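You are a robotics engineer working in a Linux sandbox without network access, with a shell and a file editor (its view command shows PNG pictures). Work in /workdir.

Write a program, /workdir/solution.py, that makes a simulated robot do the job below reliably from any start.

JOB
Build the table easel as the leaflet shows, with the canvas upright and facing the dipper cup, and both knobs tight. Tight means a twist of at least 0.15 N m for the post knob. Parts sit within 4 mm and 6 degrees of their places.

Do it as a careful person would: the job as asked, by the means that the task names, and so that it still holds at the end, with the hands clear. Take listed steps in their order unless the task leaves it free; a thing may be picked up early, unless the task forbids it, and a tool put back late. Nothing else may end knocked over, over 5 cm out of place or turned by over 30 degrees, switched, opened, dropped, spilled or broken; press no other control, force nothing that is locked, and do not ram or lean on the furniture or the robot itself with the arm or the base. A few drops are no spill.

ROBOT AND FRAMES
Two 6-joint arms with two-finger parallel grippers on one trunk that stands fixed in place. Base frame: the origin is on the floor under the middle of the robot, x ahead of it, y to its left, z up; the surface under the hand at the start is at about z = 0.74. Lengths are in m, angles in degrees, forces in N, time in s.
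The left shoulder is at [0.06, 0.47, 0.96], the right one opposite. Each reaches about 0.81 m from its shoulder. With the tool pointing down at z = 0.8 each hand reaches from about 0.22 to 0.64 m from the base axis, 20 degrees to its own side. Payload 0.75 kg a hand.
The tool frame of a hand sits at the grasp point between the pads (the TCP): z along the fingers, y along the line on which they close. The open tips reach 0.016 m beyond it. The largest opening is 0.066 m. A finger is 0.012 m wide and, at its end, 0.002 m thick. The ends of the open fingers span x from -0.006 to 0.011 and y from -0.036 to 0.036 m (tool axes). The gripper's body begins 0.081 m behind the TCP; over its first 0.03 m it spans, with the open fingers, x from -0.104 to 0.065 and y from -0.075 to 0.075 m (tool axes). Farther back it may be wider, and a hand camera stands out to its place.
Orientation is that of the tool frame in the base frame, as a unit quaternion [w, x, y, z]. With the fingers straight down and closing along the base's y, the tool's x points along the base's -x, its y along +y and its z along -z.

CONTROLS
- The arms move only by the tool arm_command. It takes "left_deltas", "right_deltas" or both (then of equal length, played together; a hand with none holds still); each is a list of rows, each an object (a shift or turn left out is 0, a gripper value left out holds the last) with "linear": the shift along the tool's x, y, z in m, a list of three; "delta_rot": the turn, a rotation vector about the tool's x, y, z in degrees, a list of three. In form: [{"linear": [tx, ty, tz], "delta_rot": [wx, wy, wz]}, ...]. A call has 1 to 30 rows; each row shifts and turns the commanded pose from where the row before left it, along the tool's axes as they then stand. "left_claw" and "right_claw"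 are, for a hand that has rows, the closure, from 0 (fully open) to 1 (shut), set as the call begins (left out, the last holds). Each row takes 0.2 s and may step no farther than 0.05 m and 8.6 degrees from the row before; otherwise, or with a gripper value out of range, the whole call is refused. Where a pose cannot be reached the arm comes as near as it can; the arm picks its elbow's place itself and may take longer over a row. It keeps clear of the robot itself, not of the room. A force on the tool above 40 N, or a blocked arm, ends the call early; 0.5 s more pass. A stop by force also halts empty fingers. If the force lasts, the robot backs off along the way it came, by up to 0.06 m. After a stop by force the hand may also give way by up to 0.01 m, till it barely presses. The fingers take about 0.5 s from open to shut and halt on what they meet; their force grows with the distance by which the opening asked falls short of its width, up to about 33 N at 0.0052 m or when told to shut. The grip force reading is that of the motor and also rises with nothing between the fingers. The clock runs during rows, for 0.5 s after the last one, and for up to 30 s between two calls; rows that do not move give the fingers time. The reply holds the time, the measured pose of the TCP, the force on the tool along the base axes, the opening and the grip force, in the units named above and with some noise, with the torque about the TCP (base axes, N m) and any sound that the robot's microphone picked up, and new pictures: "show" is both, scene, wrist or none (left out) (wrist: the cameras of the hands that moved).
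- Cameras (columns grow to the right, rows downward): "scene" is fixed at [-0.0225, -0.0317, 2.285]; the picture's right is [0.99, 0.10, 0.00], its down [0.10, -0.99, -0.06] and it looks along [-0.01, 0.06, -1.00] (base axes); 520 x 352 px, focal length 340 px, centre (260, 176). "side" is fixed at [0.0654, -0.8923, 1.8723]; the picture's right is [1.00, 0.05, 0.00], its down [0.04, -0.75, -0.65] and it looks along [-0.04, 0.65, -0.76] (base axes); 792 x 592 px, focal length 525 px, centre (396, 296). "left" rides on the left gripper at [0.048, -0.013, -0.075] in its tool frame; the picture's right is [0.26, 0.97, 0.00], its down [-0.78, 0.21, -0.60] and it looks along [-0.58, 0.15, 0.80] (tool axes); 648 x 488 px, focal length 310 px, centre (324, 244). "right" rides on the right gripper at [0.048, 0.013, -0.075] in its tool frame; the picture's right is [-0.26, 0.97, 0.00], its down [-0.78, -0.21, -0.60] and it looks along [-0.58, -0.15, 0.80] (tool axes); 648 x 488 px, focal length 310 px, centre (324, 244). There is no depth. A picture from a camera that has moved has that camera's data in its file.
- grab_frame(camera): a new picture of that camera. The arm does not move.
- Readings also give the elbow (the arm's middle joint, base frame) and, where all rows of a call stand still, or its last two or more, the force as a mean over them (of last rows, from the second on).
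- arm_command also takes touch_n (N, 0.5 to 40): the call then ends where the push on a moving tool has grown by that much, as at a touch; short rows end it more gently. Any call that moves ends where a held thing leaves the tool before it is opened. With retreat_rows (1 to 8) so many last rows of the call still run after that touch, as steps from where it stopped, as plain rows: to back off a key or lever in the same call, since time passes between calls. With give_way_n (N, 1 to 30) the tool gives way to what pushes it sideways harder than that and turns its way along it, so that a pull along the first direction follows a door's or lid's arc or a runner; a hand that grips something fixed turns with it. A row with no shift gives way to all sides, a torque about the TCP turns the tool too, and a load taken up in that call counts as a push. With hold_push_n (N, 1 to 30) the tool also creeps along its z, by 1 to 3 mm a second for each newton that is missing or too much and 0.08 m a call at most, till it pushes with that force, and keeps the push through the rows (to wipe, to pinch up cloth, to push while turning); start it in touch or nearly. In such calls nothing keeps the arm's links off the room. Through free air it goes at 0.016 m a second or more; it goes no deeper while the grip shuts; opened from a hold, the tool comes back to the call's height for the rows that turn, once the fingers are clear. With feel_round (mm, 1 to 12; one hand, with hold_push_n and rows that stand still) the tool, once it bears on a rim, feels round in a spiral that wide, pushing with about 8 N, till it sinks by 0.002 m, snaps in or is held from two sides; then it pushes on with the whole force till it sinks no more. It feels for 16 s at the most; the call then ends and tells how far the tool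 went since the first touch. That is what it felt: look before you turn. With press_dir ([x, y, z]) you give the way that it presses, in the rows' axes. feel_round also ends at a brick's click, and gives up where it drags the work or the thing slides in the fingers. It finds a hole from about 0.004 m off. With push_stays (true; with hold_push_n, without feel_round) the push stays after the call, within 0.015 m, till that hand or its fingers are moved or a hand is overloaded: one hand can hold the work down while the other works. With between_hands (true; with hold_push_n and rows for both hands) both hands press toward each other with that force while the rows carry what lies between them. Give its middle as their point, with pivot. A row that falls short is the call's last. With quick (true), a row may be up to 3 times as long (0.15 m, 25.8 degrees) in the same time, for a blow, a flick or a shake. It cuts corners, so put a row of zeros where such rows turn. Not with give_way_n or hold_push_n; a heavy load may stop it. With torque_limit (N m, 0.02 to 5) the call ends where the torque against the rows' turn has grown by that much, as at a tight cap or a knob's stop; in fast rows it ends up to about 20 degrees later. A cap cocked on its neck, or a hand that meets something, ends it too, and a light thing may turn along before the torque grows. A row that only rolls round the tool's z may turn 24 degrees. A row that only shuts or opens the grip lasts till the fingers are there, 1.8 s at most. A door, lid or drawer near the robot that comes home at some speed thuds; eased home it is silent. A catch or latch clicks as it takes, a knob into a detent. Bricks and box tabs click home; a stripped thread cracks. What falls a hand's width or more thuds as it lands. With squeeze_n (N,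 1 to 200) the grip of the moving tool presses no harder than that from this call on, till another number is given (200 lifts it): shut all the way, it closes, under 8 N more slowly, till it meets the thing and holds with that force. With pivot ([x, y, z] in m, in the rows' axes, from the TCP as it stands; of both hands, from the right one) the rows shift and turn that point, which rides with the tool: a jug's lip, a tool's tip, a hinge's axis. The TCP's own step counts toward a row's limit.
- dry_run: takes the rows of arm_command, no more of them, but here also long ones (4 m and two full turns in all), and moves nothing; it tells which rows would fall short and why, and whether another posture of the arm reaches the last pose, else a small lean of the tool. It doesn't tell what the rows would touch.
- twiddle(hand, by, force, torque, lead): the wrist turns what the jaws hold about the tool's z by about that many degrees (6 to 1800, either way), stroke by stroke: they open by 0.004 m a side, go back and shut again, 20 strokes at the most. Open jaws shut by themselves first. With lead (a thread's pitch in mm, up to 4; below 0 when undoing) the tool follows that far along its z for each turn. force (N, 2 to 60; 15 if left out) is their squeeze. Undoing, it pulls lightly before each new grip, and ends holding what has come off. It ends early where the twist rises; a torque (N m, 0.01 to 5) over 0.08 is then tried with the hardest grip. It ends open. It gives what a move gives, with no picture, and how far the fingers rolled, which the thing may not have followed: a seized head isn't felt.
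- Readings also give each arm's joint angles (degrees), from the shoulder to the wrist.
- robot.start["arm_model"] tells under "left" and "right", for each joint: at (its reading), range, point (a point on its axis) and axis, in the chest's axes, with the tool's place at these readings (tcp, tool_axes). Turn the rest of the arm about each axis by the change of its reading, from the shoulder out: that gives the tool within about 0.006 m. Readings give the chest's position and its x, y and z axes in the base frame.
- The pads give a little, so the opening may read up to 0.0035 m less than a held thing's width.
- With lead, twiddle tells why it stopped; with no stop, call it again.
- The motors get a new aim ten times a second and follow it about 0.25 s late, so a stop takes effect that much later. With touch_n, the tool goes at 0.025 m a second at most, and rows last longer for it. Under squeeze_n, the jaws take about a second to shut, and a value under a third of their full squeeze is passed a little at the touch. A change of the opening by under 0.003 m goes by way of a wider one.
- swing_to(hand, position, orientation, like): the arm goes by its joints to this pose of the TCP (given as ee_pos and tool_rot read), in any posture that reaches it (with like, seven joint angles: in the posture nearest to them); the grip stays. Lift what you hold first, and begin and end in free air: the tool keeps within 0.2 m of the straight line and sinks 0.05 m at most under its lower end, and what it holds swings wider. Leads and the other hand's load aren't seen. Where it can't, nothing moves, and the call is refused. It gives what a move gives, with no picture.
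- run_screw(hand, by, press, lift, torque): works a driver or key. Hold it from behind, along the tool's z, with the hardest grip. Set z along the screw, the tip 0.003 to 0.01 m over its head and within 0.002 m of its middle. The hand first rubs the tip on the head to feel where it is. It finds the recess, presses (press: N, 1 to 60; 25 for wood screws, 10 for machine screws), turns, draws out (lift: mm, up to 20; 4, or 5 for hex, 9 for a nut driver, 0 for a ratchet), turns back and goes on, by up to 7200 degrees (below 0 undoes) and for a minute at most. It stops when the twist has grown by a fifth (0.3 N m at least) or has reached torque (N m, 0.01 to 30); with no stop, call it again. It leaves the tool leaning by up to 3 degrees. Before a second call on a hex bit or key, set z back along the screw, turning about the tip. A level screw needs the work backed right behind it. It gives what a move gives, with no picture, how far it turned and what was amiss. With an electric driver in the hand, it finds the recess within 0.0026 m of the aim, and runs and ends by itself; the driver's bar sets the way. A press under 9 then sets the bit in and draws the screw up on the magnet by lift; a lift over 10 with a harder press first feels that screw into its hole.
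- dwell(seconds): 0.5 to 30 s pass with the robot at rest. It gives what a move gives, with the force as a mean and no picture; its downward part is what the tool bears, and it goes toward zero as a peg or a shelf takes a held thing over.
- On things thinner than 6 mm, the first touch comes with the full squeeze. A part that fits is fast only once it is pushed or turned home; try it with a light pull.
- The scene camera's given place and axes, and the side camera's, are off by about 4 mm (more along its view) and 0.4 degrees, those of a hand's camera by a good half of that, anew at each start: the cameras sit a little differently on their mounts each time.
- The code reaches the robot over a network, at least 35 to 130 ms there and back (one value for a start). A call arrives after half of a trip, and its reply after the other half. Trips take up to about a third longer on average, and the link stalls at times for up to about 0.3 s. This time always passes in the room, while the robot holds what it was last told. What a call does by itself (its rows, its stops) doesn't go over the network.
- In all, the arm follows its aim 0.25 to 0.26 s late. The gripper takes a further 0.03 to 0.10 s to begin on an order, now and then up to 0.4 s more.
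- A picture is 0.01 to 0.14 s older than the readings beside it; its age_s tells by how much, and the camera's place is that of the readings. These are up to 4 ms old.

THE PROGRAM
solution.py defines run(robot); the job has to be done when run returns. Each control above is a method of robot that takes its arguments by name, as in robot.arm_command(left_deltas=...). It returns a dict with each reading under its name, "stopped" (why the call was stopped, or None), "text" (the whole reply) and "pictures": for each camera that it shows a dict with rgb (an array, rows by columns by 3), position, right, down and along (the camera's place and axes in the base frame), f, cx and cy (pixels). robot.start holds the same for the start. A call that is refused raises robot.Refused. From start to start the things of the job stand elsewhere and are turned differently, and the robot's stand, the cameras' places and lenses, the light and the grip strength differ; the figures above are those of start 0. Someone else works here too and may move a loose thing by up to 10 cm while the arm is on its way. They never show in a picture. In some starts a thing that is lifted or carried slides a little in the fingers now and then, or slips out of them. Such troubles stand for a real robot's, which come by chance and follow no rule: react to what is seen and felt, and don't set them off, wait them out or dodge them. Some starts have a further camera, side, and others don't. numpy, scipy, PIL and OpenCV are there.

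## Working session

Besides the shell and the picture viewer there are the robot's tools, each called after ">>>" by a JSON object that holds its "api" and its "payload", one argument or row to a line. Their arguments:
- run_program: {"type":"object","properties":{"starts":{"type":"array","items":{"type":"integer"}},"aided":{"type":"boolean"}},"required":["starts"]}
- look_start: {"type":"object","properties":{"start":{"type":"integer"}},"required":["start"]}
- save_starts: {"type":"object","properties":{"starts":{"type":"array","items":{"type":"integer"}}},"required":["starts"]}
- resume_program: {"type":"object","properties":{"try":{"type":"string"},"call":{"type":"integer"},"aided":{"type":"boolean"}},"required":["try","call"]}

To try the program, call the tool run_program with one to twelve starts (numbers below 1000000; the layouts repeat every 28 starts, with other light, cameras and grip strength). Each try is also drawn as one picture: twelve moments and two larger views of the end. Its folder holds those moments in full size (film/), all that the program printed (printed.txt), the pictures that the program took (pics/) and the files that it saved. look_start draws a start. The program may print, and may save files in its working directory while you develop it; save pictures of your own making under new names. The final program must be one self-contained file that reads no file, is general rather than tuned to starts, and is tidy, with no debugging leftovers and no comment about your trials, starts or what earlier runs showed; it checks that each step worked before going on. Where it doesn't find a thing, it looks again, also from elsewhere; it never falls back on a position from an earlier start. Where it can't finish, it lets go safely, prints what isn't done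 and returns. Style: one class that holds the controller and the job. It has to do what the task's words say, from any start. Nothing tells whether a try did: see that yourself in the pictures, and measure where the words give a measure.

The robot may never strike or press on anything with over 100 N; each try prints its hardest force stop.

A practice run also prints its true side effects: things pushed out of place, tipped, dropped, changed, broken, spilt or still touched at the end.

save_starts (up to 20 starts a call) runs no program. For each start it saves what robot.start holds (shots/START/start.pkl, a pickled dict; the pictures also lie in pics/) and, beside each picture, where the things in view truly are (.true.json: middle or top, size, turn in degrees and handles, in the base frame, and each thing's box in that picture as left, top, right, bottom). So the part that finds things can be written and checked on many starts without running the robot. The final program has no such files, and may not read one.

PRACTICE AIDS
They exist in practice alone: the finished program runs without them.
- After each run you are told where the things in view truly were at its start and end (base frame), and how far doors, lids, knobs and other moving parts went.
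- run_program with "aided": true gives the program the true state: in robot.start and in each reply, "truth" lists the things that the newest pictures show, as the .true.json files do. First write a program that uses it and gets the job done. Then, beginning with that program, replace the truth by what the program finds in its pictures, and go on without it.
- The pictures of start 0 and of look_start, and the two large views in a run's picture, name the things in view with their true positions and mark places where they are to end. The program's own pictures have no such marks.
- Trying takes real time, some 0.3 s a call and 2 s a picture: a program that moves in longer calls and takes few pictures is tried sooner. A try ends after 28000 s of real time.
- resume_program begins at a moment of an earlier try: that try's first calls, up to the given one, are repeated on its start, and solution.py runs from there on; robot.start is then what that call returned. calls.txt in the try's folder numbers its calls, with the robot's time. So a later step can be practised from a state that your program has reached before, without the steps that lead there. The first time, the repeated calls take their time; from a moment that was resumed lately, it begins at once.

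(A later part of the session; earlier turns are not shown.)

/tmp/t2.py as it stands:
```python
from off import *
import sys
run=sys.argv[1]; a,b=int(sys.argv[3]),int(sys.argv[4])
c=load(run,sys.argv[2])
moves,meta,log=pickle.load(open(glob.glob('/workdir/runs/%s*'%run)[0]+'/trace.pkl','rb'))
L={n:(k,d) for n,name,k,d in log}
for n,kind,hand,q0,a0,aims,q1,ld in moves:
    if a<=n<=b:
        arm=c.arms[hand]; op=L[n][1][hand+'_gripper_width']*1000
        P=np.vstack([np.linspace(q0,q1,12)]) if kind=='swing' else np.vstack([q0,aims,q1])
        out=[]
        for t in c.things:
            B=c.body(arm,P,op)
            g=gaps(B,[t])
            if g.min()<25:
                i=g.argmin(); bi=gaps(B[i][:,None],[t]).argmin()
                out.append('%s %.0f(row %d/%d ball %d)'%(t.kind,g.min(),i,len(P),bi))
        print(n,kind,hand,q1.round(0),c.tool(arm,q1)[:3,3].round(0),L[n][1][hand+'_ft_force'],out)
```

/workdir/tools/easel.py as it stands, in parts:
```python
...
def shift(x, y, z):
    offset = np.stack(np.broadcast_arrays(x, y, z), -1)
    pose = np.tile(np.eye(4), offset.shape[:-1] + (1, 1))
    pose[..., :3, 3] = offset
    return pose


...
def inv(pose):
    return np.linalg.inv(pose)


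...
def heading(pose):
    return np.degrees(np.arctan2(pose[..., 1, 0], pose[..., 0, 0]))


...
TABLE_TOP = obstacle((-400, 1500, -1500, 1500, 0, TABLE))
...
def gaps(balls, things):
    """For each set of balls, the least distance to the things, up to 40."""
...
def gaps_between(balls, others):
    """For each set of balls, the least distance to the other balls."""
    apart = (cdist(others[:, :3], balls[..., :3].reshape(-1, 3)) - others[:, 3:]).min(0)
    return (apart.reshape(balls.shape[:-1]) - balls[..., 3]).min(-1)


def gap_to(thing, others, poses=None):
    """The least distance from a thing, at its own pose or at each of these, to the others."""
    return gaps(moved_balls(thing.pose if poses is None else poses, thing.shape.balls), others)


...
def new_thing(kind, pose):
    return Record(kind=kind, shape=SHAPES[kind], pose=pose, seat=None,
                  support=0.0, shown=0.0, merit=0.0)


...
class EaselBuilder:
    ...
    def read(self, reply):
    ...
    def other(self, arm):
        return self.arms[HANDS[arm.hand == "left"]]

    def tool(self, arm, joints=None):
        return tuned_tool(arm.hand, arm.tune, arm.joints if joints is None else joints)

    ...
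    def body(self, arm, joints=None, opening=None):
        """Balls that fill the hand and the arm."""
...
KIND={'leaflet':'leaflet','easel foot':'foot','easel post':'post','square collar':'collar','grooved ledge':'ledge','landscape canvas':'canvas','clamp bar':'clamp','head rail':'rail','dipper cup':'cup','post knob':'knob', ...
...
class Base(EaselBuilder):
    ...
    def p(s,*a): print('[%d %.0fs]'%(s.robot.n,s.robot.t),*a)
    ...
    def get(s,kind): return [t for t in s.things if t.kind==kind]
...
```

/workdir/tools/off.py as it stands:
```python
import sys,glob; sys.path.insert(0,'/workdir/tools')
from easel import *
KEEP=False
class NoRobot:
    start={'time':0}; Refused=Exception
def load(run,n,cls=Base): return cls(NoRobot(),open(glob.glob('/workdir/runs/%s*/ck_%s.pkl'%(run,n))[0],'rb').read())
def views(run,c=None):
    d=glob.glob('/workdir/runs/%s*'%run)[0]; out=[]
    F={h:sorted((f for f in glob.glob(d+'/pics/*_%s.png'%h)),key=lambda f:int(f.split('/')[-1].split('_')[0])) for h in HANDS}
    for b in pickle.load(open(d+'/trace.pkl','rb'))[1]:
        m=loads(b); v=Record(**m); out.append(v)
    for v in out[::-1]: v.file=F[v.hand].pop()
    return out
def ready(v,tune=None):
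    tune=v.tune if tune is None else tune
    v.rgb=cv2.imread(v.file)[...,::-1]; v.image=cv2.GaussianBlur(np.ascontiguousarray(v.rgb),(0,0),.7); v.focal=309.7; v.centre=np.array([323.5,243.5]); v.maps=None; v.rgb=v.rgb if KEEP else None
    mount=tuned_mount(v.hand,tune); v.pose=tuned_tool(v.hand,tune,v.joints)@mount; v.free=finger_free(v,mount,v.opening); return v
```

View /workdir/view/a.png

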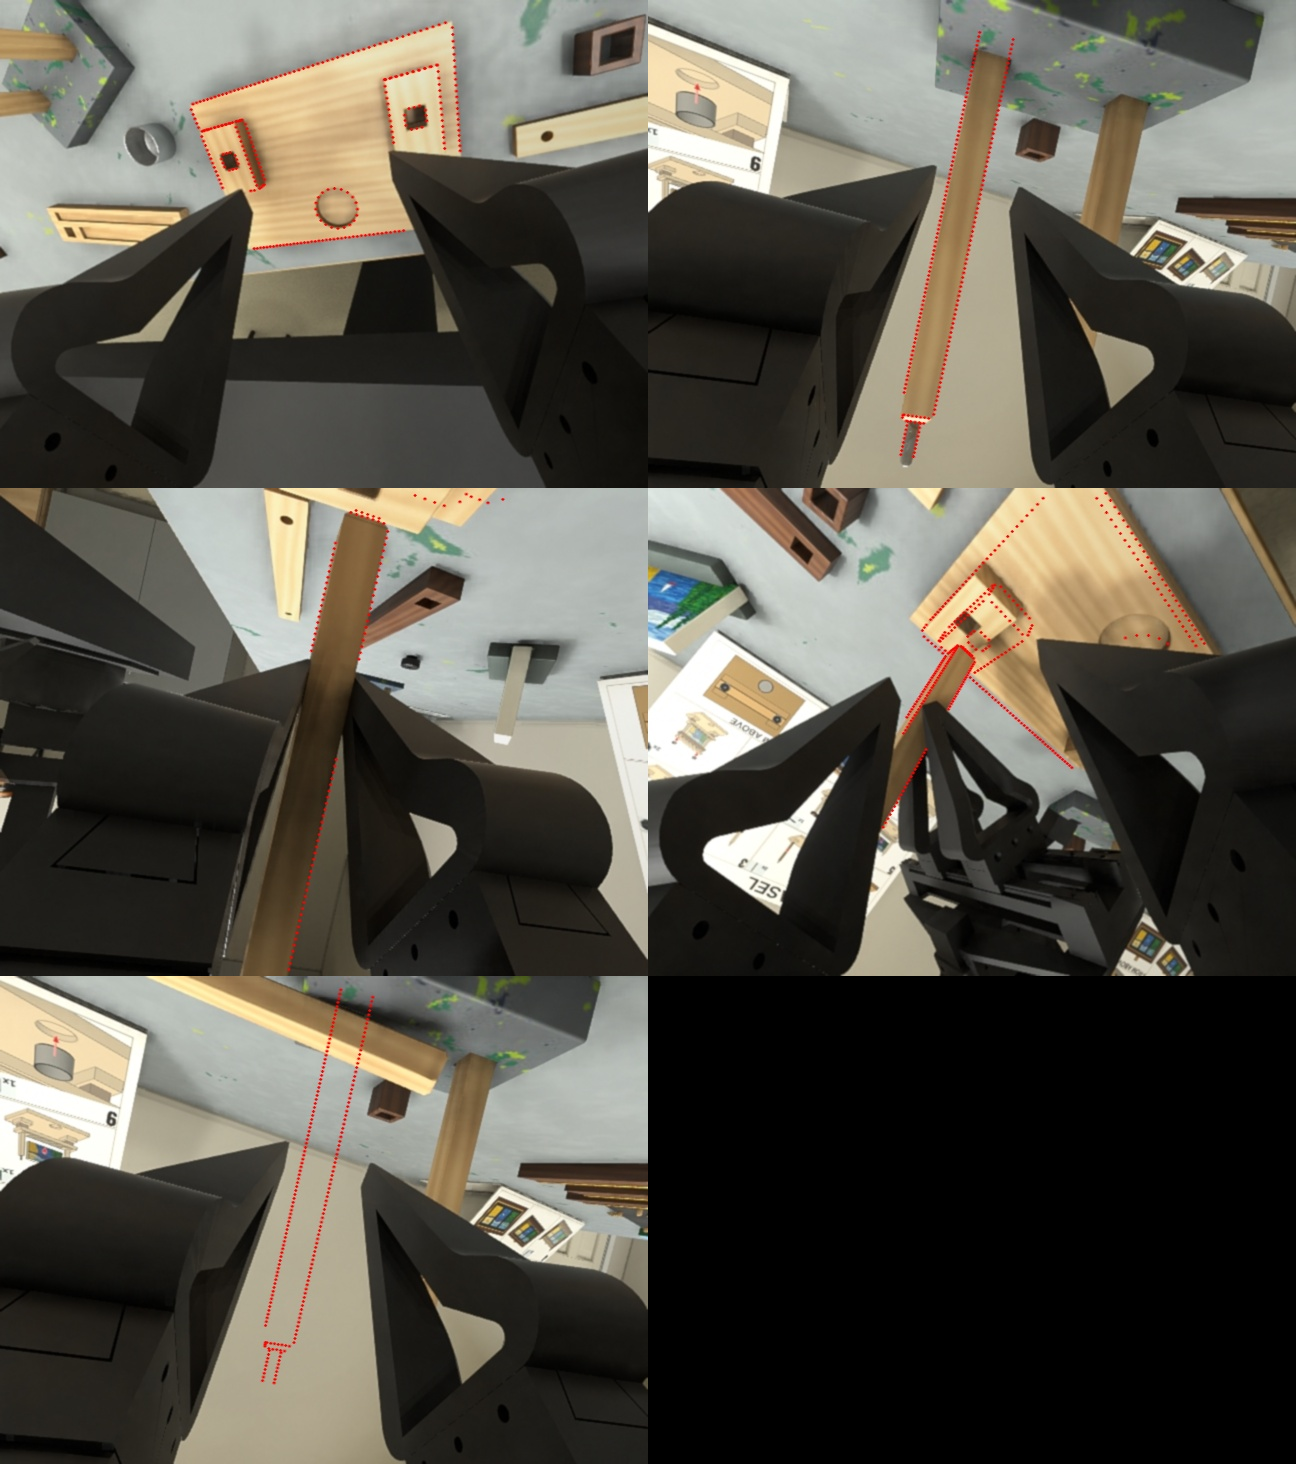

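```bash
cd /workdir && ./py /tmp/t2.py 040_start146 260 260 297; cat > /tmp/t4.py <<'EOF'
from off import *
import sys
run=sys.argv[1]; kind=sys.argv[2]
for v in views(run):
    if int(sys.argv[3])<=v.n<=int(sys.argv[4]):
        print(v.n,v.hand,[(t['centre'],t['yaw'],t['tilt']) for t in v.truth or [] if KIND.get(t['name'])==kind],[(p[:3,3].round(0),round(float(heading(p)))) for k,p in v.things if k==kind])
EOF
./py /tmp/t4.py 040_start146 foot 240 330;  ./py /tmp/t4.py 040_start146 post 260 300
```

```text
261 swing right [ 37.   5.  87.  -1.  73. -83.] [ 411. -207. 1053.] [3.5, 2.5, 0.5] []
262 swing right [ 24. -13.  91.  -1.  86. -41.] [ 372. -334. 1136.] [3.9, 0.9, 2.0] []
263 swing right [ 10. -30.  95.   0. 100.   0.] [ 283. -428. 1188.] [2.1, 1.1, 2.2] []
264 steer left [ 10. -30.  96.  -0. 100.  -0.] [ 281.  427. 1188.] [-0.6, 0.0, 0.1] []
265 swing left [ 14. -34.  97.   2. 103.  -3.] [ 249.  414. 1195.] [0.8, -0.4, 3.0] []
266 swing left [ 28. -12.  96. -21.  88.  41.] [ 377.  376. 1120.] [-2.9, 1.0, -1.5] []
267 swing left [ 43.  11.  95. -44.  73.  84.] [ 457.  275. 1018.] [-3.5, 2.9, -0.1] []
268 swing left [ 58.  33.  94. -66.  58. 128.] [453. 131. 881.] [-1.8, 2.6, -0.1] ['post 21(row 3/12 ball 13)']
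269 swing left [ 55.  39.  93. -70.  60. 126.] [474. 158. 847.] [-2.4, 3.4, 1.7] []
271 steer left [ 56.  40.  91. -68.  62. 125.] [469. 153. 847.] [-2.4, 3.5, 1.1] []
272 steer left [ 50.  45.  88. -72.  57. 125.] [514. 174. 820.] [-3.6, 2.9, 1.7] ['post 2(row 9/12 ball 3)']
273 steer left [ 50.  46.  87. -72.  57. 126.] [514. 174. 813.] [-2.3, 3.7, 1.8] ['post 0(row 11/13 ball 3)']
274 steer left [ 51.  46.  87. -73.  57. 127.] [514. 173. 813.] [-1.8, 2.8, 2.0] ['post -4(row 1/7 ball 4)']
275 steer left [ 51.  40.  88. -69.  59. 120.] [512. 174. 856.] [2.4, -2.5, -3.7] ['post -4(row 1/12 ball 2)']
276 swing left [ 53.  35.  88. -73.  61. 117.] [511. 154. 917.] [1.7, -2.1, -2.4] ['post -4(row 3/12 ball 2)']
277 swing left [ 50.  37.  81. -26.  52.  47.] [455. 101. 848.] [-3.1, 4.5, -0.2] ['post -0(row 0/12 ball 0)']
278 swing left [ 48.  39.  73.  22.  44. -22.] [420. -12. 878.] [-3.6, 4.7, 0.0] []
279 swing left [ 46.  41.  66.  70.  36. -91.] [450. -90. 984.] [-3.9, 4.8, -0.1] []
280 swing left [ 52.  48.  71.  67.  36. -87.] [ 381. -103.  867.] [0.1, -0.5, 0.5] []
281 swing right [  9. -35.  95.   3. 100.  -2.] [ 260. -426. 1206.] [0.3, 0.8, -2.6] []
282 swing right [ 39. -11. 101. -15.  79.  16.] [ 358. -296. 1080.] [0.0, 0.3, 2.3] []
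283 swing right [ 69.  13. 107. -33.  57.  33.] [ 294. -122.  914.] [0.1, -0.7, 2.6] []
284 swing right [ 67.  18. 106. -35.  54.  33.] [ 309. -119.  886.] [-1.2, -3.9, 1.0] []
286 steer left [ 50.  47.  72.  69.  37. -89.] [388. -94. 863.] [4.7, -6.2, -3.0] []
287 swing left [ 43.  38.  60.  71.  25. -92.] [ 521.  -70. 1074.] [1.4, -0.6, -2.1] []
288 swing left [ 47.  36.  70.  24.  37. -20.] [458. -31. 940.] [4.3, -4.6, -1.6] []
289 swing left [ 51.  33.  80. -22.  49.  51.] [456.  76. 886.] [-3.2, 3.1, -0.9] []
290 swing left [ 54.  31.  89. -68.  61. 122.] [496. 154. 932.] [-2.2, 3.6, 1.2] ['post 11(row 11/12 ball 0)']
291 swing left [ 51.  40.  89. -71.  59. 123.] [509. 172. 855.] [-3.2, 1.9, 1.3] ['post -3(row 11/12 ball 14)']
292 steer left [ 51.  40.  89. -71.  58. 123.] [509. 172. 855.] [-1.9, 2.0, 0.2] ['post -4(row 1/3 ball 2)']
293 steer left [ 51.  44.  88. -74.  58. 126.] [514. 169. 833.] [-5.0, 4.7, 13.4] ['post -4(row 1/11 ball 2)']
294 steer left [ 51.  44.  88. -74.  58. 126.] [514. 169. 834.] [1.2, -2.4, -1.2] ['post -4(row 0/3 ball 2)']
295 steer left [ 51.  44.  88. -74.  58. 126.] [514. 169. 834.] [1.4, -2.2, -1.7] ['post -3(row 1/7 ball 3)']
296 steer left [ 57.  38.  92. -69.  63. 126.] [466. 150. 861.] [3.7, -3.6, -3.0] ['post 2(row 1/10 ball 0)']
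244 right [([0.498, -0.05, 0.759], -90.0, 0)] [(array([500., -51., 740.]), -90)]
260 right [([0.367, -0.023, 0.759], -92.0, 0)] [(array([370., -24., 740.]), -91)]
270 left [([0.367, -0.023, 0.759], -92.0, 0)] [(array([368., -23., 740.]), -92)]
285 left [([0.359, -0.034, 0.759], -92.0, 0)] [(array([368., -23., 740.]), -92)]
285 right [([0.359, -0.034, 0.759], -92.0, 0)] [(array([368., -23., 740.]), -92)]
297 left [([0.359, -0.034, 0.759], -92.0, 0)] [(array([368., -23., 740.]), -92)]
306 left [([0.359, -0.034, 0.759], -92.0, 0)] [(array([368., -23., 740.]), -92)]
308 left [([0.359, -0.034, 0.759], -92.0, 0)] [(array([368., -23., 740.]), -92)]
313 left [([0.359, -0.034, 0.759], -92.0, 0)] [(array([368., -23., 740.]), -92)]
315 left [([0.359, -0.034, 0.759], -92.0, 0)] [(array([368., -23., 740.]), -92)]
320 right [([0.359, -0.034, 0.759], -92.0, 0)] [(array([368., -23., 740.]), -92)]
322 right [([0.359, -0.034, 0.759], -92.0, 0)] [(array([368., -23., 740.]), -92)]
324 right [([0.359, -0.034, 0.759], -92.0, 0)] [(array([368., -23., 740.]), -92)]
326 right [([0.359, -0.034, 0.759], -92.0, 0)] [(array([368., -23., 740.]), -92)]
260 right [([0.492, 0.242, 0.851], -67.0, 0), ([0.519, 0.177, 0.851], -67.0, 0)] [(array([494., 241., 745.]), 112), (array([521., 176., 746.]), 112)]
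270 left [([0.492, 0.242, 0.851], -67.0, 0), ([0.519, 0.177, 0.851], -67.0, 0)] [(array([494., 241., 745.]), 112), (array([521., 176., 746.]), 112)]
285 left [([0.492, 0.242, 0.851], -67.0, 0), ([0.382, -0.108, 0.904], 178.0, 1)] [(array([494., 241., 745.]), 112), (array([ 382., -104.,  799.]), -2)]
285 right [([0.492, 0.242, 0.851], -67.0, 0), ([0.382, -0.108, 0.904], 178.0, 1)] [(array([494., 241., 745.]), 112), (array([ 382., -104.,  799.]), -2)]
297 left [([0.491, 0.242, 0.851], -69.0, 0), ([0.547, 0.128, 0.766], 39.0, 103)] [(array([494., 241., 745.]), 112), (array([517., 175., 747.]), 114)]
```

```bash
cd /workdir && ./py /tmp/t2.py 040_start146 111 111 142; ./py /tmp/t4.py 040_start146 collar 100 145; ./st 040_start146 122 142 216 233
```

```text
112 swing right [25. 19. 71. 17. 58. 82.] [ 549. -189. 1069.] [6.2, 2.5, 1.3] []
113 swing right [17. -6. 83.  8. 79. 41.] [ 437. -320. 1153.] [4.9, 1.3, 2.5] []
114 swing right [ 10. -30.  95.  -0. 100.   0.] [ 283. -429. 1188.] [2.6, 0.8, 1.9] []
115 steer left [ 10. -31.  95.  -0. 100.   0.] [ 280.  428. 1196.] [-0.2, 0.9, -2.3] []
116 swing left [  6. -36.  94.   2.  99.  -1.] [ 265.  435. 1219.] [0.9, -0.3, -1.3] []
117 swing left [ 15. -15.  87. -15.  80.  21.] [ 419.  422. 1190.] [-2.6, 1.7, -3.3] []
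118 swing left [ 25.   7.  81. -33.  62.  43.] [ 550.  348. 1127.] [-3.9, 1.5, -1.2] []
119 swing left [ 34.  28.  74. -51.  44.  65.] [ 626.  214. 1022.] [-4.4, 3.3, -0.1] []
120 swing left [ 44.  50.  67. -68.  25.  87.] [610.  58. 868.] [-4.2, 3.4, 1.3] ['post 18(row 9/12 ball 33)']
121 swing left [ 42.  54.  70. -66.  21.  83.] [600.  75. 801.] [0.8, -0.3, 1.9] ['foot 21(row 11/12 ball 21)', 'post 14(row 11/12 ball 33)']
123 steer left [ 44.  58.  62. -60.  28.  80.] [607.  62. 802.] [-5.3, 4.5, 2.4] ['foot 20(row 0/4 ball 21)', 'post 14(row 0/4 ball 33)']
124 steer left [ 41.  70.  41. -47.  31.  65.] [649.  57. 774.] [-5.2, 6.2, 2.7] ['foot 9(row 10/12 ball 44)', 'collar 5(row 11/12 ball 0)']
125 steer left [ 41.  70.  42. -49.  30.  67.] [649.  56. 773.] [1.6, -0.9, 1.0] ['foot 5(row 11/13 ball 44)', 'collar -0(row 11/13 ball 3)']
126 steer left [ 41.  70.  42. -48.  31.  66.] [649.  64. 768.] [-1.1, -0.3, 1.1] ['foot 3(row 11/13 ball 44)', 'collar -2(row 12/13 ball 17)']
127 steer left [ 41.  70.  42. -47.  32.  65.] [648.  66. 768.] [-5.8, 5.2, 2.8] ['foot 2(row 11/13 ball 44)', 'collar -3(row 12/13 ball 17)']
128 steer left [ 41.  70.  42. -48.  31.  66.] [649.  63. 771.] [1.8, -2.0, 0.7] ['foot 2(row 11/13 ball 44)', 'collar -3(row 0/13 ball 17)']
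129 steer left [ 41.  70.  42. -47.  31.  65.] [649.  63. 770.] [-4.8, 4.4, 3.4] ['foot 2(row 1/7 ball 44)', 'collar -6(row 1/7 ball 5)']
130 steer left [ 41.  65.  44. -43.  34.  60.] [647.  64. 811.] [6.8, -5.6, -3.6] ['foot 9(row 0/11 ball 44)', 'collar -5(row 0/11 ball 17)']
131 swing left [ 36.  53.  45. -49.  28.  53.] [702.  96. 968.] [2.3, -2.3, -1.9] []
132 swing left [ 21.  47.  64.   6.  36. -28.] [664. 230. 857.] [7.0, -2.7, -2.4] []
133 swing left [   5.   40.   84.   61.   45. -110.] [620. 299. 864.] [7.3, -0.8, -3.1] []
134 swing left [   5.   49.   79.   63.   55. -109.] [598. 281. 810.] [-5.4, -0.1, 1.8] []
135 steer left [   5.   49.   79.   63.   55. -109.] [598. 281. 810.] [-5.6, 0.0, 1.8] []
136 steer left [   5.   54.   77.   65.   54. -112.] [599. 282. 774.] [-3.1, 0.0, 1.8] []
137 steer left [   5.   54.   77.   65.   54. -112.] [600. 281. 772.] [-4.8, 1.3, 5.4] []
138 steer left [   5.   54.   77.   66.   54. -113.] [601. 281. 772.] [-5.5, 0.6, 6.2] []
139 steer left [   5.   54.   77.   66.   54. -113.] [602. 280. 772.] [-5.2, 2.2, 8.0] []
140 steer left [   5.   54.   77.   66.   54. -113.] [602. 280. 772.] [0.3, 0.5, 0.4] []
141 steer left [  -0.   47.   83.   63.   57. -114.] [587. 327. 804.] [4.6, -0.7, -4.1] ['obstacle 14(row 8/10 ball 45)']
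105 right [([0.33, -0.076, 0.753], -130.0, 0), ([0.647, 0.057, 0.753], -1.0, 0)] [(array([332., -77., 741.]), 50)]
107 right [([0.33, -0.076, 0.753], -130.0, 0), ([0.647, 0.057, 0.753], -1.0, 0)] [(array([332., -77., 741.]), 50)]
109 right [([0.33, -0.076, 0.753], -130.0, 0), ([0.647, 0.057, 0.753], -1.0, 0)] [(array([332., -77., 741.]), 50)]
111 right [([0.33, -0.076, 0.753], -130.0, 0), ([0.647, 0.057, 0.753], -1.0, 0)] [(array([332., -77., 741.]), 50)]
122 left [([0.33, -0.076, 0.753], -130.0, 0), ([0.647, 0.057, 0.753], -1.0, 0)] [(array([332., -77., 741.]), 50), (array([651.,  57., 739.]), -2)]
142 left [([0.33, -0.076, 0.753], -130.0, 0), ([0.6, 0.28, 0.753], -74.0, 0)] [(array([332., -77., 741.]), 50), (array([600., 275., 740.]), -60)]
```

View /workdir/view/a.png

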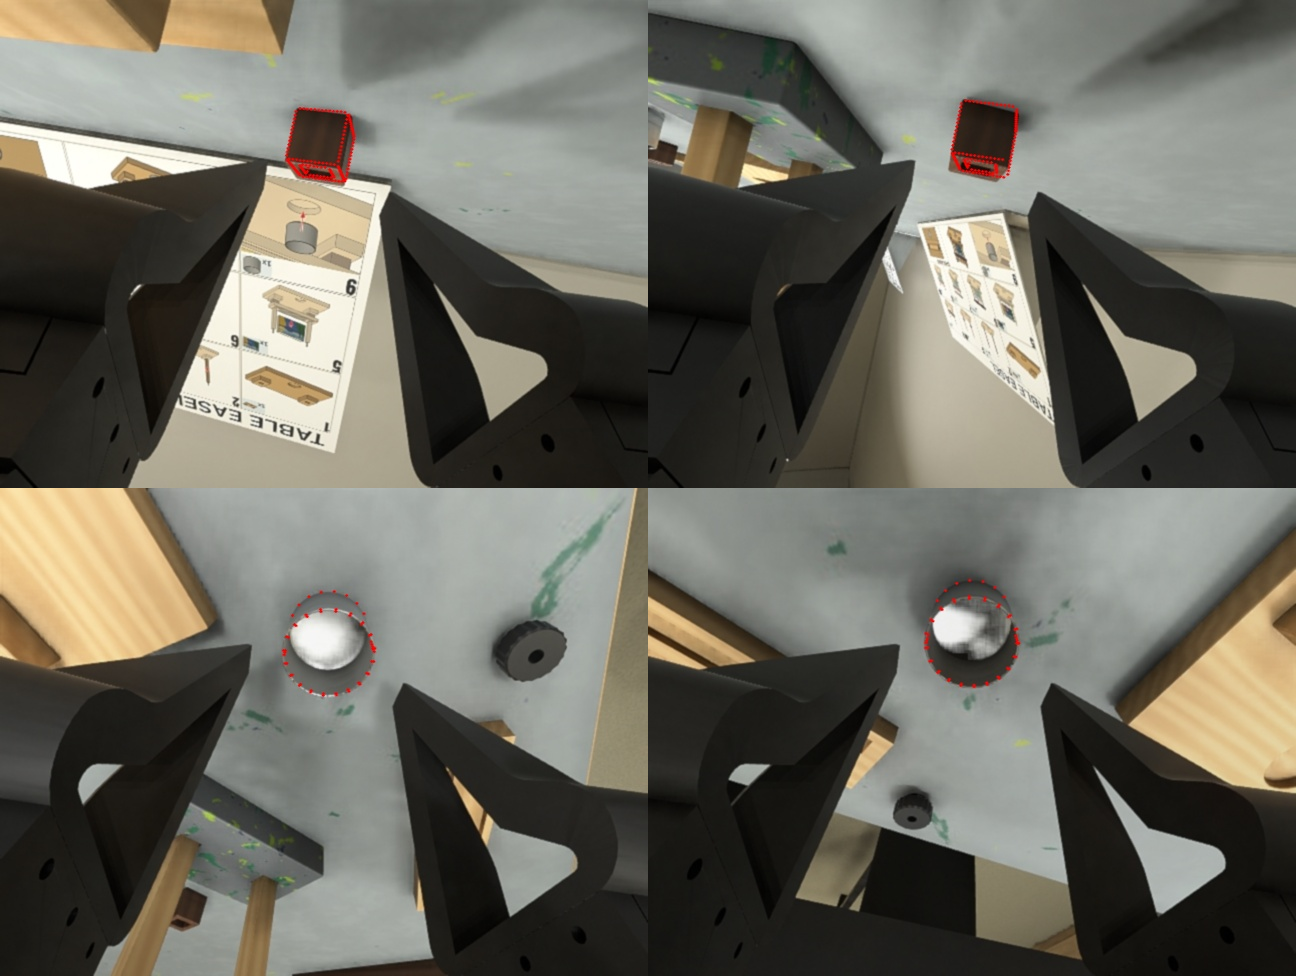

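```bash
cd /workdir && cat > /tmp/t5.py <<'EOF'
from off import *
import sys
run='040_start146'
c=load(run,260); c2=load(run,297)
moves,meta,log=pickle.load(open(glob.glob('/workdir/runs/%s*'%run)[0]+'/trace.pkl','rb'))
L={n:(k,d) for n,name,k,d in log}
arm=c.arms['left']; m=c2.arms['left'].move; hold=inv(m.grip); post=new_thing('post',np.eye(4))
for n,kind,hand,q0,a0,aims,q1,ld in moves:
    if 276<=n<=280:
        P=np.linspace(q0,q1,12); T=c.tool(arm,P)@hold
        print(n,L[n][1]['time'],L[n][1]['text'][:300] if n==278 else '', L[n][1].get('sound'))
        print('  load',gap_to(post,[c.foot,TABLE_TOP],T).round(0))
        print('  hand',gaps(c.body(arm,P,13),[c.foot]).round(0))
        print('  bottom',T[::2,:3,3].round(0).tolist())
        print('  top',(T@shift(0,0,210))[::2,:3,3].round(0).tolist())
print(L[278][1].keys())
EOF
./py /tmp/t5.py
```

```text
276 495.5  None
  load [40. 40. 40. 40. 40. 40. 40. 40. 40. 40. 40. 40.]
  hand [40. 40. 40. 40. 40. 40. 40. 40. 40. 40. 40. 40.]
  bottom [[515.0, 176.0, 790.0], [516.0, 173.0, 801.0], [517.0, 169.0, 812.0], [518.0, 166.0, 823.0], [519.0, 162.0, 835.0], [520.0, 159.0, 846.0]]
  top [[516.0, 174.0, 1000.0], [514.0, 169.0, 1011.0], [511.0, 164.0, 1022.0], [509.0, 160.0, 1033.0], [506.0, 156.0, 1044.0], [503.0, 152.0, 1055.0]]
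277 497.3  None
  load [40. 40. 40. 40. 40. 40. 40. 40. 40. 40. 40. 40.]
  hand [40. 40. 40. 40. 40. 40. 40. 40. 40. 40. 40. 40.]
  bottom [[520.0, 157.0, 852.0], [501.0, 159.0, 833.0], [482.0, 157.0, 818.0], [464.0, 150.0, 807.0], [447.0, 140.0, 798.0], [432.0, 128.0, 793.0]]
  top [[502.0, 150.0, 1061.0], [515.0, 138.0, 1042.0], [525.0, 124.0, 1021.0], [531.0, 108.0, 1001.0], [533.0, 89.0, 983.0], [530.0, 67.0, 969.0]]
278 499.2 time: 499.2
left_ee_pos: [0.4179, -0.0116, 0.8702]
left_tool_rot: [0.163, 0.466, 0.846, -0.201]
left_ft_force: [-3.6, 4.7, 0.0]
left_wrist_torque: [-0.03, -0.09, 0.05]
left_gripper_width: 0.0129
left_grasp_force: 26.1
left_joint angles: [48.3, 38.9, 0.0, 73.3, 22.3, 43.9, -22.4]
left_elbow: [0.2131, None
  load [40. 35. 27. 20. 15. 15. 18. 21. 24. 30. 39. 40.]
  hand [40. 40. 40. 40. 40. 40. 40. 40. 40. 40. 40. 40.]
  bottom [[426.0, 120.0, 792.0], [414.0, 103.0, 791.0], [406.0, 84.0, 793.0], [400.0, 63.0, 797.0], [397.0, 41.0, 803.0], [397.0, 18.0, 812.0]]
  top [[528.0, 56.0, 964.0], [520.0, 32.0, 958.0], [510.0, 8.0, 958.0], [499.0, -15.0, 964.0], [487.0, -36.0, 977.0], [475.0, -53.0, 994.0]]
279 501.1  None
  load [40. 40. 40. 40. 40. 40. 40. 40. 40. 40. 40. 40.]
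  hand [40. 40. 40. 40. 40. 40. 40. 40. 40. 40. 40. 40.]
  bottom [[398.0, 6.0, 818.0], [404.0, -17.0, 831.0], [412.0, -39.0, 846.0], [423.0, -61.0, 865.0], [436.0, -80.0, 886.0], [452.0, -97.0, 909.0]]
  top [[469.0, -60.0, 1004.0], [459.0, -70.0, 1026.0], [450.0, -76.0, 1050.0], [441.0, -78.0, 1073.0], [434.0, -77.0, 1096.0], [427.0, -73.0, 1116.0]]
280 502.0  None
  load [40. 40. 40. 40. 40. 40. 40. 40. 40. 40. 34. 24.]
  hand [40. 40. 40. 40. 40. 40. 40. 40. 40. 40. 40. 40.]
  bottom [[461.0, -104.0, 921.0], [447.0, -106.0, 898.0], [433.0, -108.0, 876.0], [419.0, -108.0, 854.0], [404.0, -108.0, 833.0], [388.0, -107.0, 812.0]]
  top [[425.0, -70.0, 1125.0], [418.0, -78.0, 1104.0], [411.0, -86.0, 1084.0], [403.0, -93.0, 1063.0], [395.0, -99.0, 1042.0], [386.0, -105.0, 1022.0]]
dict_keys(['stopped', 'text', 'time', 'left_ee_pos', 'left_tool_rot', 'left_ft_force', 'left_wrist_torque', 'left_gripper_width', 'left_grasp_force', 'left_joint angles', 'left_elbow', 'right_ee_pos', 'right_tool_rot', 'right_ft_force', 'right_wrist_torque', 'right_gripper_width', 'right_grasp_force', 'right_joint angles', 'right_elbow', 'chest position', 'chest axes'])
```

```bash
cd /workdir && cat > /tmp/t6.py <<'EOF'
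from off import *
import sys,re
run=sys.argv[1]; a,b=int(sys.argv[2]),int(sys.argv[3])
d=glob.glob('/workdir/runs/%s'%run)[0]
ck=max(k for k in (int(re.findall(r'ck_(\d+)',f)[0]) for f in glob.glob(d+'/ck_*')) if k<=a)
c=load(run,ck)
moves,meta,log=pickle.load(open(d+'/trace.pkl','rb'))
L={n:(k,d) for n,name,k,d in log}
for n,kind,hand,q0,a0,aims,q1,ld in moves:
    if a<=n<=b:
        c.read(L[n][1]); arm=c.arms[hand]
        P=np.linspace(q0,q1,14); Q=np.linspace(q0,aims[-1],14)
        o=c.body(c.other(arm))
        print(n,kind,hand,q0.round(0),q1.round(0),c.other(arm).joints.round(0),L[n][1][hand+'_ft_force'],L[n][1][hand+'_wrist_torque'],L[n][1][c.other(arm).hand+'_ft_force'])
        print('   other arm',gaps_between(c.body(arm,P),o).round(0))
        print('   things',gaps(c.body(arm,P),[t for t in c.things if t.kind not in('knob','post')]).round(0))
for n in range(a,b+1): print(n,L[n][1]['stopped'],re.findall('sound.*',L[n][1]['text']))
EOF
./py /tmp/t6.py 040_start149 635 642; ./st 040_start149 636 643
```

```text
635 steer left [ 48.  31.  59.   4.  92. 150.] [ 48.  31.  61.   4.  90. 150.] [ 53.   9.  95.  20.  33. -60.] [0.5, -0.9, 7.2] [0.18, 0.14, -0.01] [-0.4, -1.2, 0.3]
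   other arm [49. 49. 49. 49. 48. 48. 48. 48. 47. 47. 47. 47. 47. 47.]
   things [19. 19. 18. 17. 17. 16. 15. 15. 14. 13. 13. 12. 11. 11.]
637 steer left [ 48.  31.  61.   4.  90. 150.] [ 48.  32.  60.   4.  90. -42.] [ 53.   9.  95.  20.  33. -60.] [1.3, -2.1, 2.5] [0.16, 0.08, -0.04] [-0.8, -0.9, 0.0]
   other arm [47. 33. 24. 23. 32. 38. 25. 18. 18. 19. 29. 42. 25.  3.]
   things [11. 11. 10. 10. 10. 10. 10. 10. 10. 10. 10. 10. 10. 10.]
638 steer left [ 48.  32.  60.   4.  90. -42.] [ 47.  32.  60.   4.  90. -55.] [ 55.   9.  94.  20.  34. -61.] [0.9, 0.6, -0.1] [0.01, 0.96, 0.75] [-7.1, -1.0, 1.8]
   other arm [11. 10.  9.  8.  7.  6.  5.  4.  4.  3.  2.  2.  1.  1.]
   things [10. 10. 10. 10. 10. 10. 10. 10. 10. 10. 10. 10. 10. 10.]
641 steer left [ 47.  32.  60.   4.  90. -55.] [ 47.  32.  60.   4.  90. -56.] [ 55.   9.  94.  20.  34. -61.] [3.5, -0.1, 0.4] [0.1, 0.59, 0.53] [-4.2, 0.9, -0.7]
   other arm [1. 1. 1. 1. 1. 1. 1. 1. 1. 1. 1. 1. 2. 2.]
   things [10. 10. 10. 10. 10. 10. 10. 10. 10. 10. 10. 10. 10. 10.]
642 steer left [ 47.  32.  60.   4.  90. -56.] [ 47.  32.  54.   4.  96. -60.] [ 53.   9.  94.  20.  34. -60.] [-3.2, 6.1, -1.9] [-0.07, -0.13, 0.01] [0.8, -1.2, 0.1]
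   other arm [ 5.  4.  4.  4.  5.  5.  5.  6.  7.  8.  8.  9. 10. 11.]
   things [10. 12. 15. 17. 19. 22. 24. 26. 28. 31. 33. 35. 37. 40.]
635 None []
636 None []
637 stopped in row 19 (left hand): the torque grew by the amount asked; the commanded pose is now the measured one []
638 None []
639 None []
640 None []
641 None []
642 None []
```

View /workdir/view/a.png

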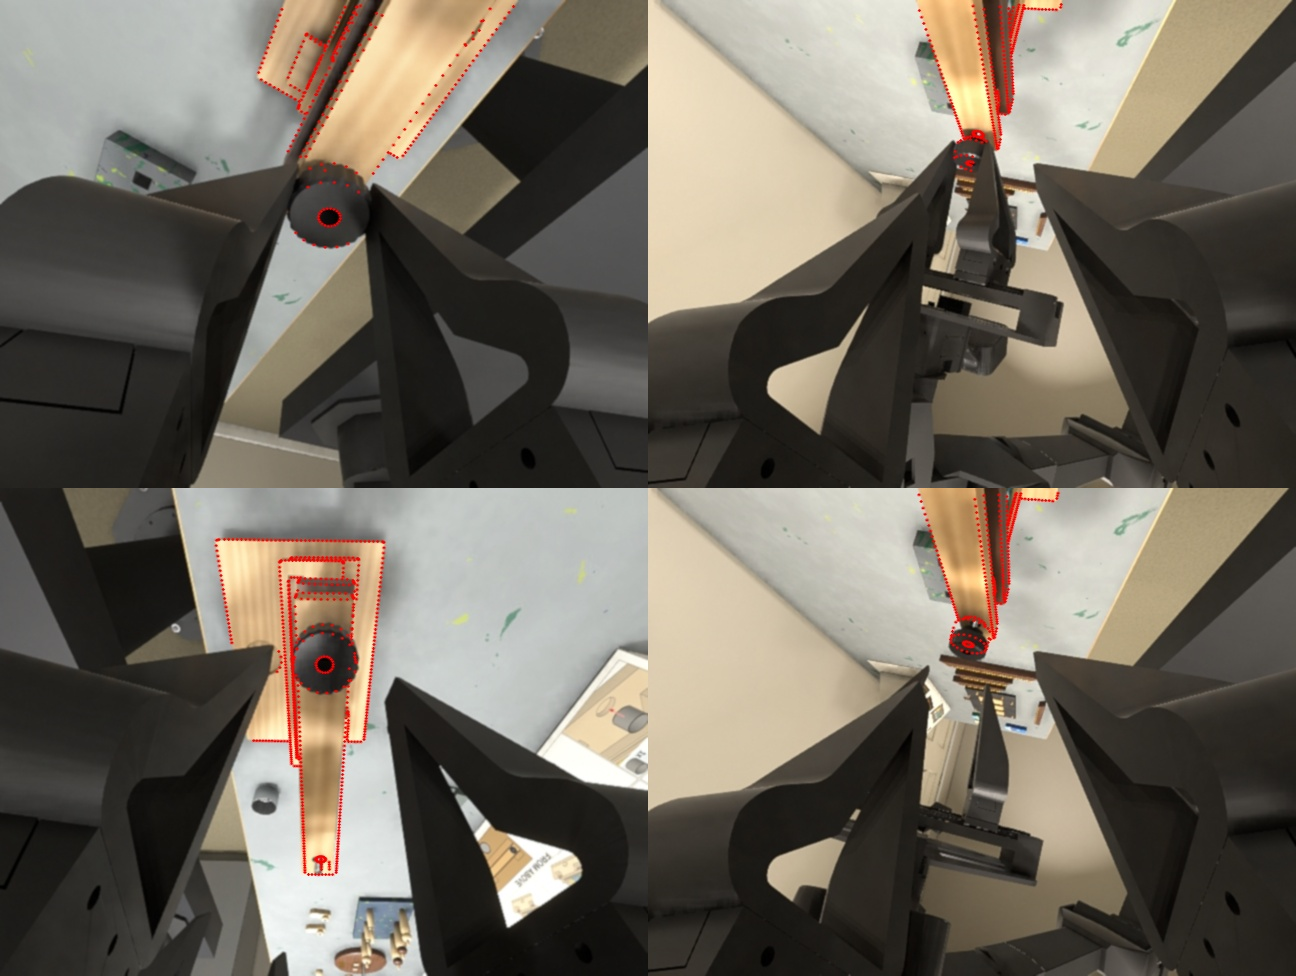

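```bash
cd /workdir && python3 - <<'EOF'
import re,glob
for f in sorted(glob.glob('runs/038_*/log.txt')+glob.glob('runs/040_*/log.txt')):
    out=[];cur=[]
    for l in open(f):
        m=re.search(r'wind (\d+) ([\d.]+)',l)
        if m: cur.append((int(m[1]),float(m[2])))
        elif 'SEAT' in l and cur: out.append('%d/%s'%(sum(a for a,b in cur),[b for a,b in cur if b>0.1])); cur=[]
    print(f[5:17],out)
EOF
./lg 040 148 125 150 | cut -c1-170; ./py /tmp/t6.py 040_start148 136 141
```

```text
038_start125 ['2195/[0.26]', '2203/[0.24]']
038_start56/ ['2201/[0.23]', '2209/[0.24]']
038_start59/ []
038_start62/ []
038_start67/ ['2201/[0.25]', '2206/[0.24]']
038_start75/ ['2186/[0.25]', '2189/[0.26]']
038_start76/ ['2192/[0.25]', '2202/[0.23]']
038_start79/ ['2195/[0.27]', '2194/[0.26]']
038_start80/ ['2193/[0.23]', '2186/[0.25]']
038_start81/ ['2192/[0.23]', '2185/[0.25]']
038_start82/ ['2263/[0.21, 0.28]', '2267/[0.22, 0.21]']
038_start83/ ['2211/[0.27]', '2204/[0.25]']
040_start140 ['2194/[0.28]', '2201/[0.26]']
040_start141 ['2187/[0.23]', '2188/[0.24]']
040_start142 ['2197/[0.26]', '2196/[0.26]']
040_start143 ['2192/[0.27]', '2188/[0.25]']
040_start144 ['2193/[0.24]', '2212/[0.26]']
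040_start145 ['2191/[0.26]', '2197/[0.26]']
040_start146 []
040_start147 ['2188/[0.26]', '2187/[0.26]']
040_start148 ['2217/[0.31]', '2197/[0.24]']
040_start149 ['211/[0.73]', '2193/[0.24]']
040_start150 ['2215/[0.27]', '2208/[0.24]']
040_start162 ['2201/[0.27]', '2202/[0.24]']
[125 224s]   locate ledge [-1.9 -0.1 -0.3 -0.1] sup 0.96/121 err 4/0
[128 231s]   settled in 1 [-0.1  0.6 -0.1]
[129 232s]   grip 47.6 33.1 [ 0.7 -0.3 -0.1  0.2 -0.2  0. ]
   STOPPED 139 arm_command stopped in row 1 (left hand): the force on the tool passed its limit at 40 N (the readings are from after the stop); the commanded pose is now 
[142 250s]   locate ledge [ 0.3 -1.9  1.6 -0.2] sup 0.98/120 err 2/0
[142 250s] CK prepare cpu 87
[142 250s] take rail right cost 44 tilt 15 [ 316. -231.  741.] [ 300. -250.]
[150 262s]   locate rail [-2.1 -1.   0.  -0. ] sup 0.85/51 err 6/0
136 steer left [ 21.  30. 111. -25.  31.  76.] [ 21.  31. 111. -26.  30.  76.] [ 10. -30.  94.  -0. 100.  -0.] [0.2, 1.1, 1.3] [0.06, 0.12, 0.05] [0.4, 0.0, -0.6]
   other arm [700. 700. 700. 700. 700. 700. 700. 700. 700. 700. 701. 701. 701. 701.]
   things [31. 31. 31. 30. 30. 30. 30. 29. 29. 29. 29. 28. 28. 28.]
137 steer left [ 21.  31. 111. -26.  30.  76.] [ 21.  31. 111. -26.  30.  77.] [ 10. -30.  94.  -0. 100.  -0.] [-3.4, 1.3, 5.2] [-0.08, 0.3, 0.04] [0.0, -0.2, -0.4]
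   other arm [701. 701. 701. 701. 701. 701. 701. 701. 701. 701. 701. 701. 701. 701.]
   things [28. 28. 28. 28. 28. 28. 27. 27. 27. 27. 27. 27. 27. 27.]
138 steer left [ 21.  31. 111. -26.  30.  77.] [ 21.  31. 111. -26.  30.  76.] [ 10. -30.  94.  -0. 100.  -0.] [-5.6, 1.4, 8.5] [-0.11, 0.28, -0.02] [-0.2, -1.6, 0.1]
   other arm [701. 701. 701. 701. 701. 701. 701. 701. 701. 701. 701. 701. 701. 701.]
   things [27. 27. 27. 27. 27. 27. 27. 27. 27. 27. 27. 27. 27. 27.]
139 steer left [ 21.  31. 111. -26.  30.  76.] [ 21.  31. 111. -26.  30.  76.] [ 10. -30.  94.  -0. 100.  -0.] [-4.9, 1.5, 7.8] [-0.31, -0.1, -0.24] [0.4, 0.1, 0.1]
   other arm [701. 701. 701. 701. 701. 701. 701. 701. 701. 701. 701. 701. 701. 702.]
   things [21. 21. 22. 22. 22. 22. 22. 22. 22. 23. 23. 23. 23. 23.]
140 steer left [ 21.  31. 111. -26.  30.  76.] [ 21.  31. 111. -26.  30.  76.] [ 10. -30.  94.  -0. 100.  -0.] [-5.0, 1.6, 7.0] [-0.16, 0.05, -0.18] [-0.6, -0.3, 0.1]
   other arm [702. 702. 702. 702. 702. 702. 702. 702. 702. 702. 702. 702. 702. 702.]
   things [22. 22. 22. 22. 22. 22. 23. 23. 23. 23. 23. 23. 23. 23.]
141 steer left [ 21.  31. 111. -26.  30.  76.] [ 21.  25. 111. -21.  36.  71.] [ 10. -30.  94.  -0. 100.  -0.] [1.0, 0.0, -2.8] [-0.06, -0.11, -0.03] [1.4, 0.1, 0.6]
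   other arm [702. 702. 702. 702. 701. 701. 701. 701. 700. 700. 699. 699. 699. 699.]
   things [22. 24. 26. 28. 30. 32. 33. 35. 36. 38. 40. 40. 40. 40.]
136 None []
137 None []
138 None []
139 stopped in row 1 (left hand): the force on the tool passed its limit at 40 N (the readings are from after the stop); the commanded pose is now the measured one []
140 None []
141 None []
```

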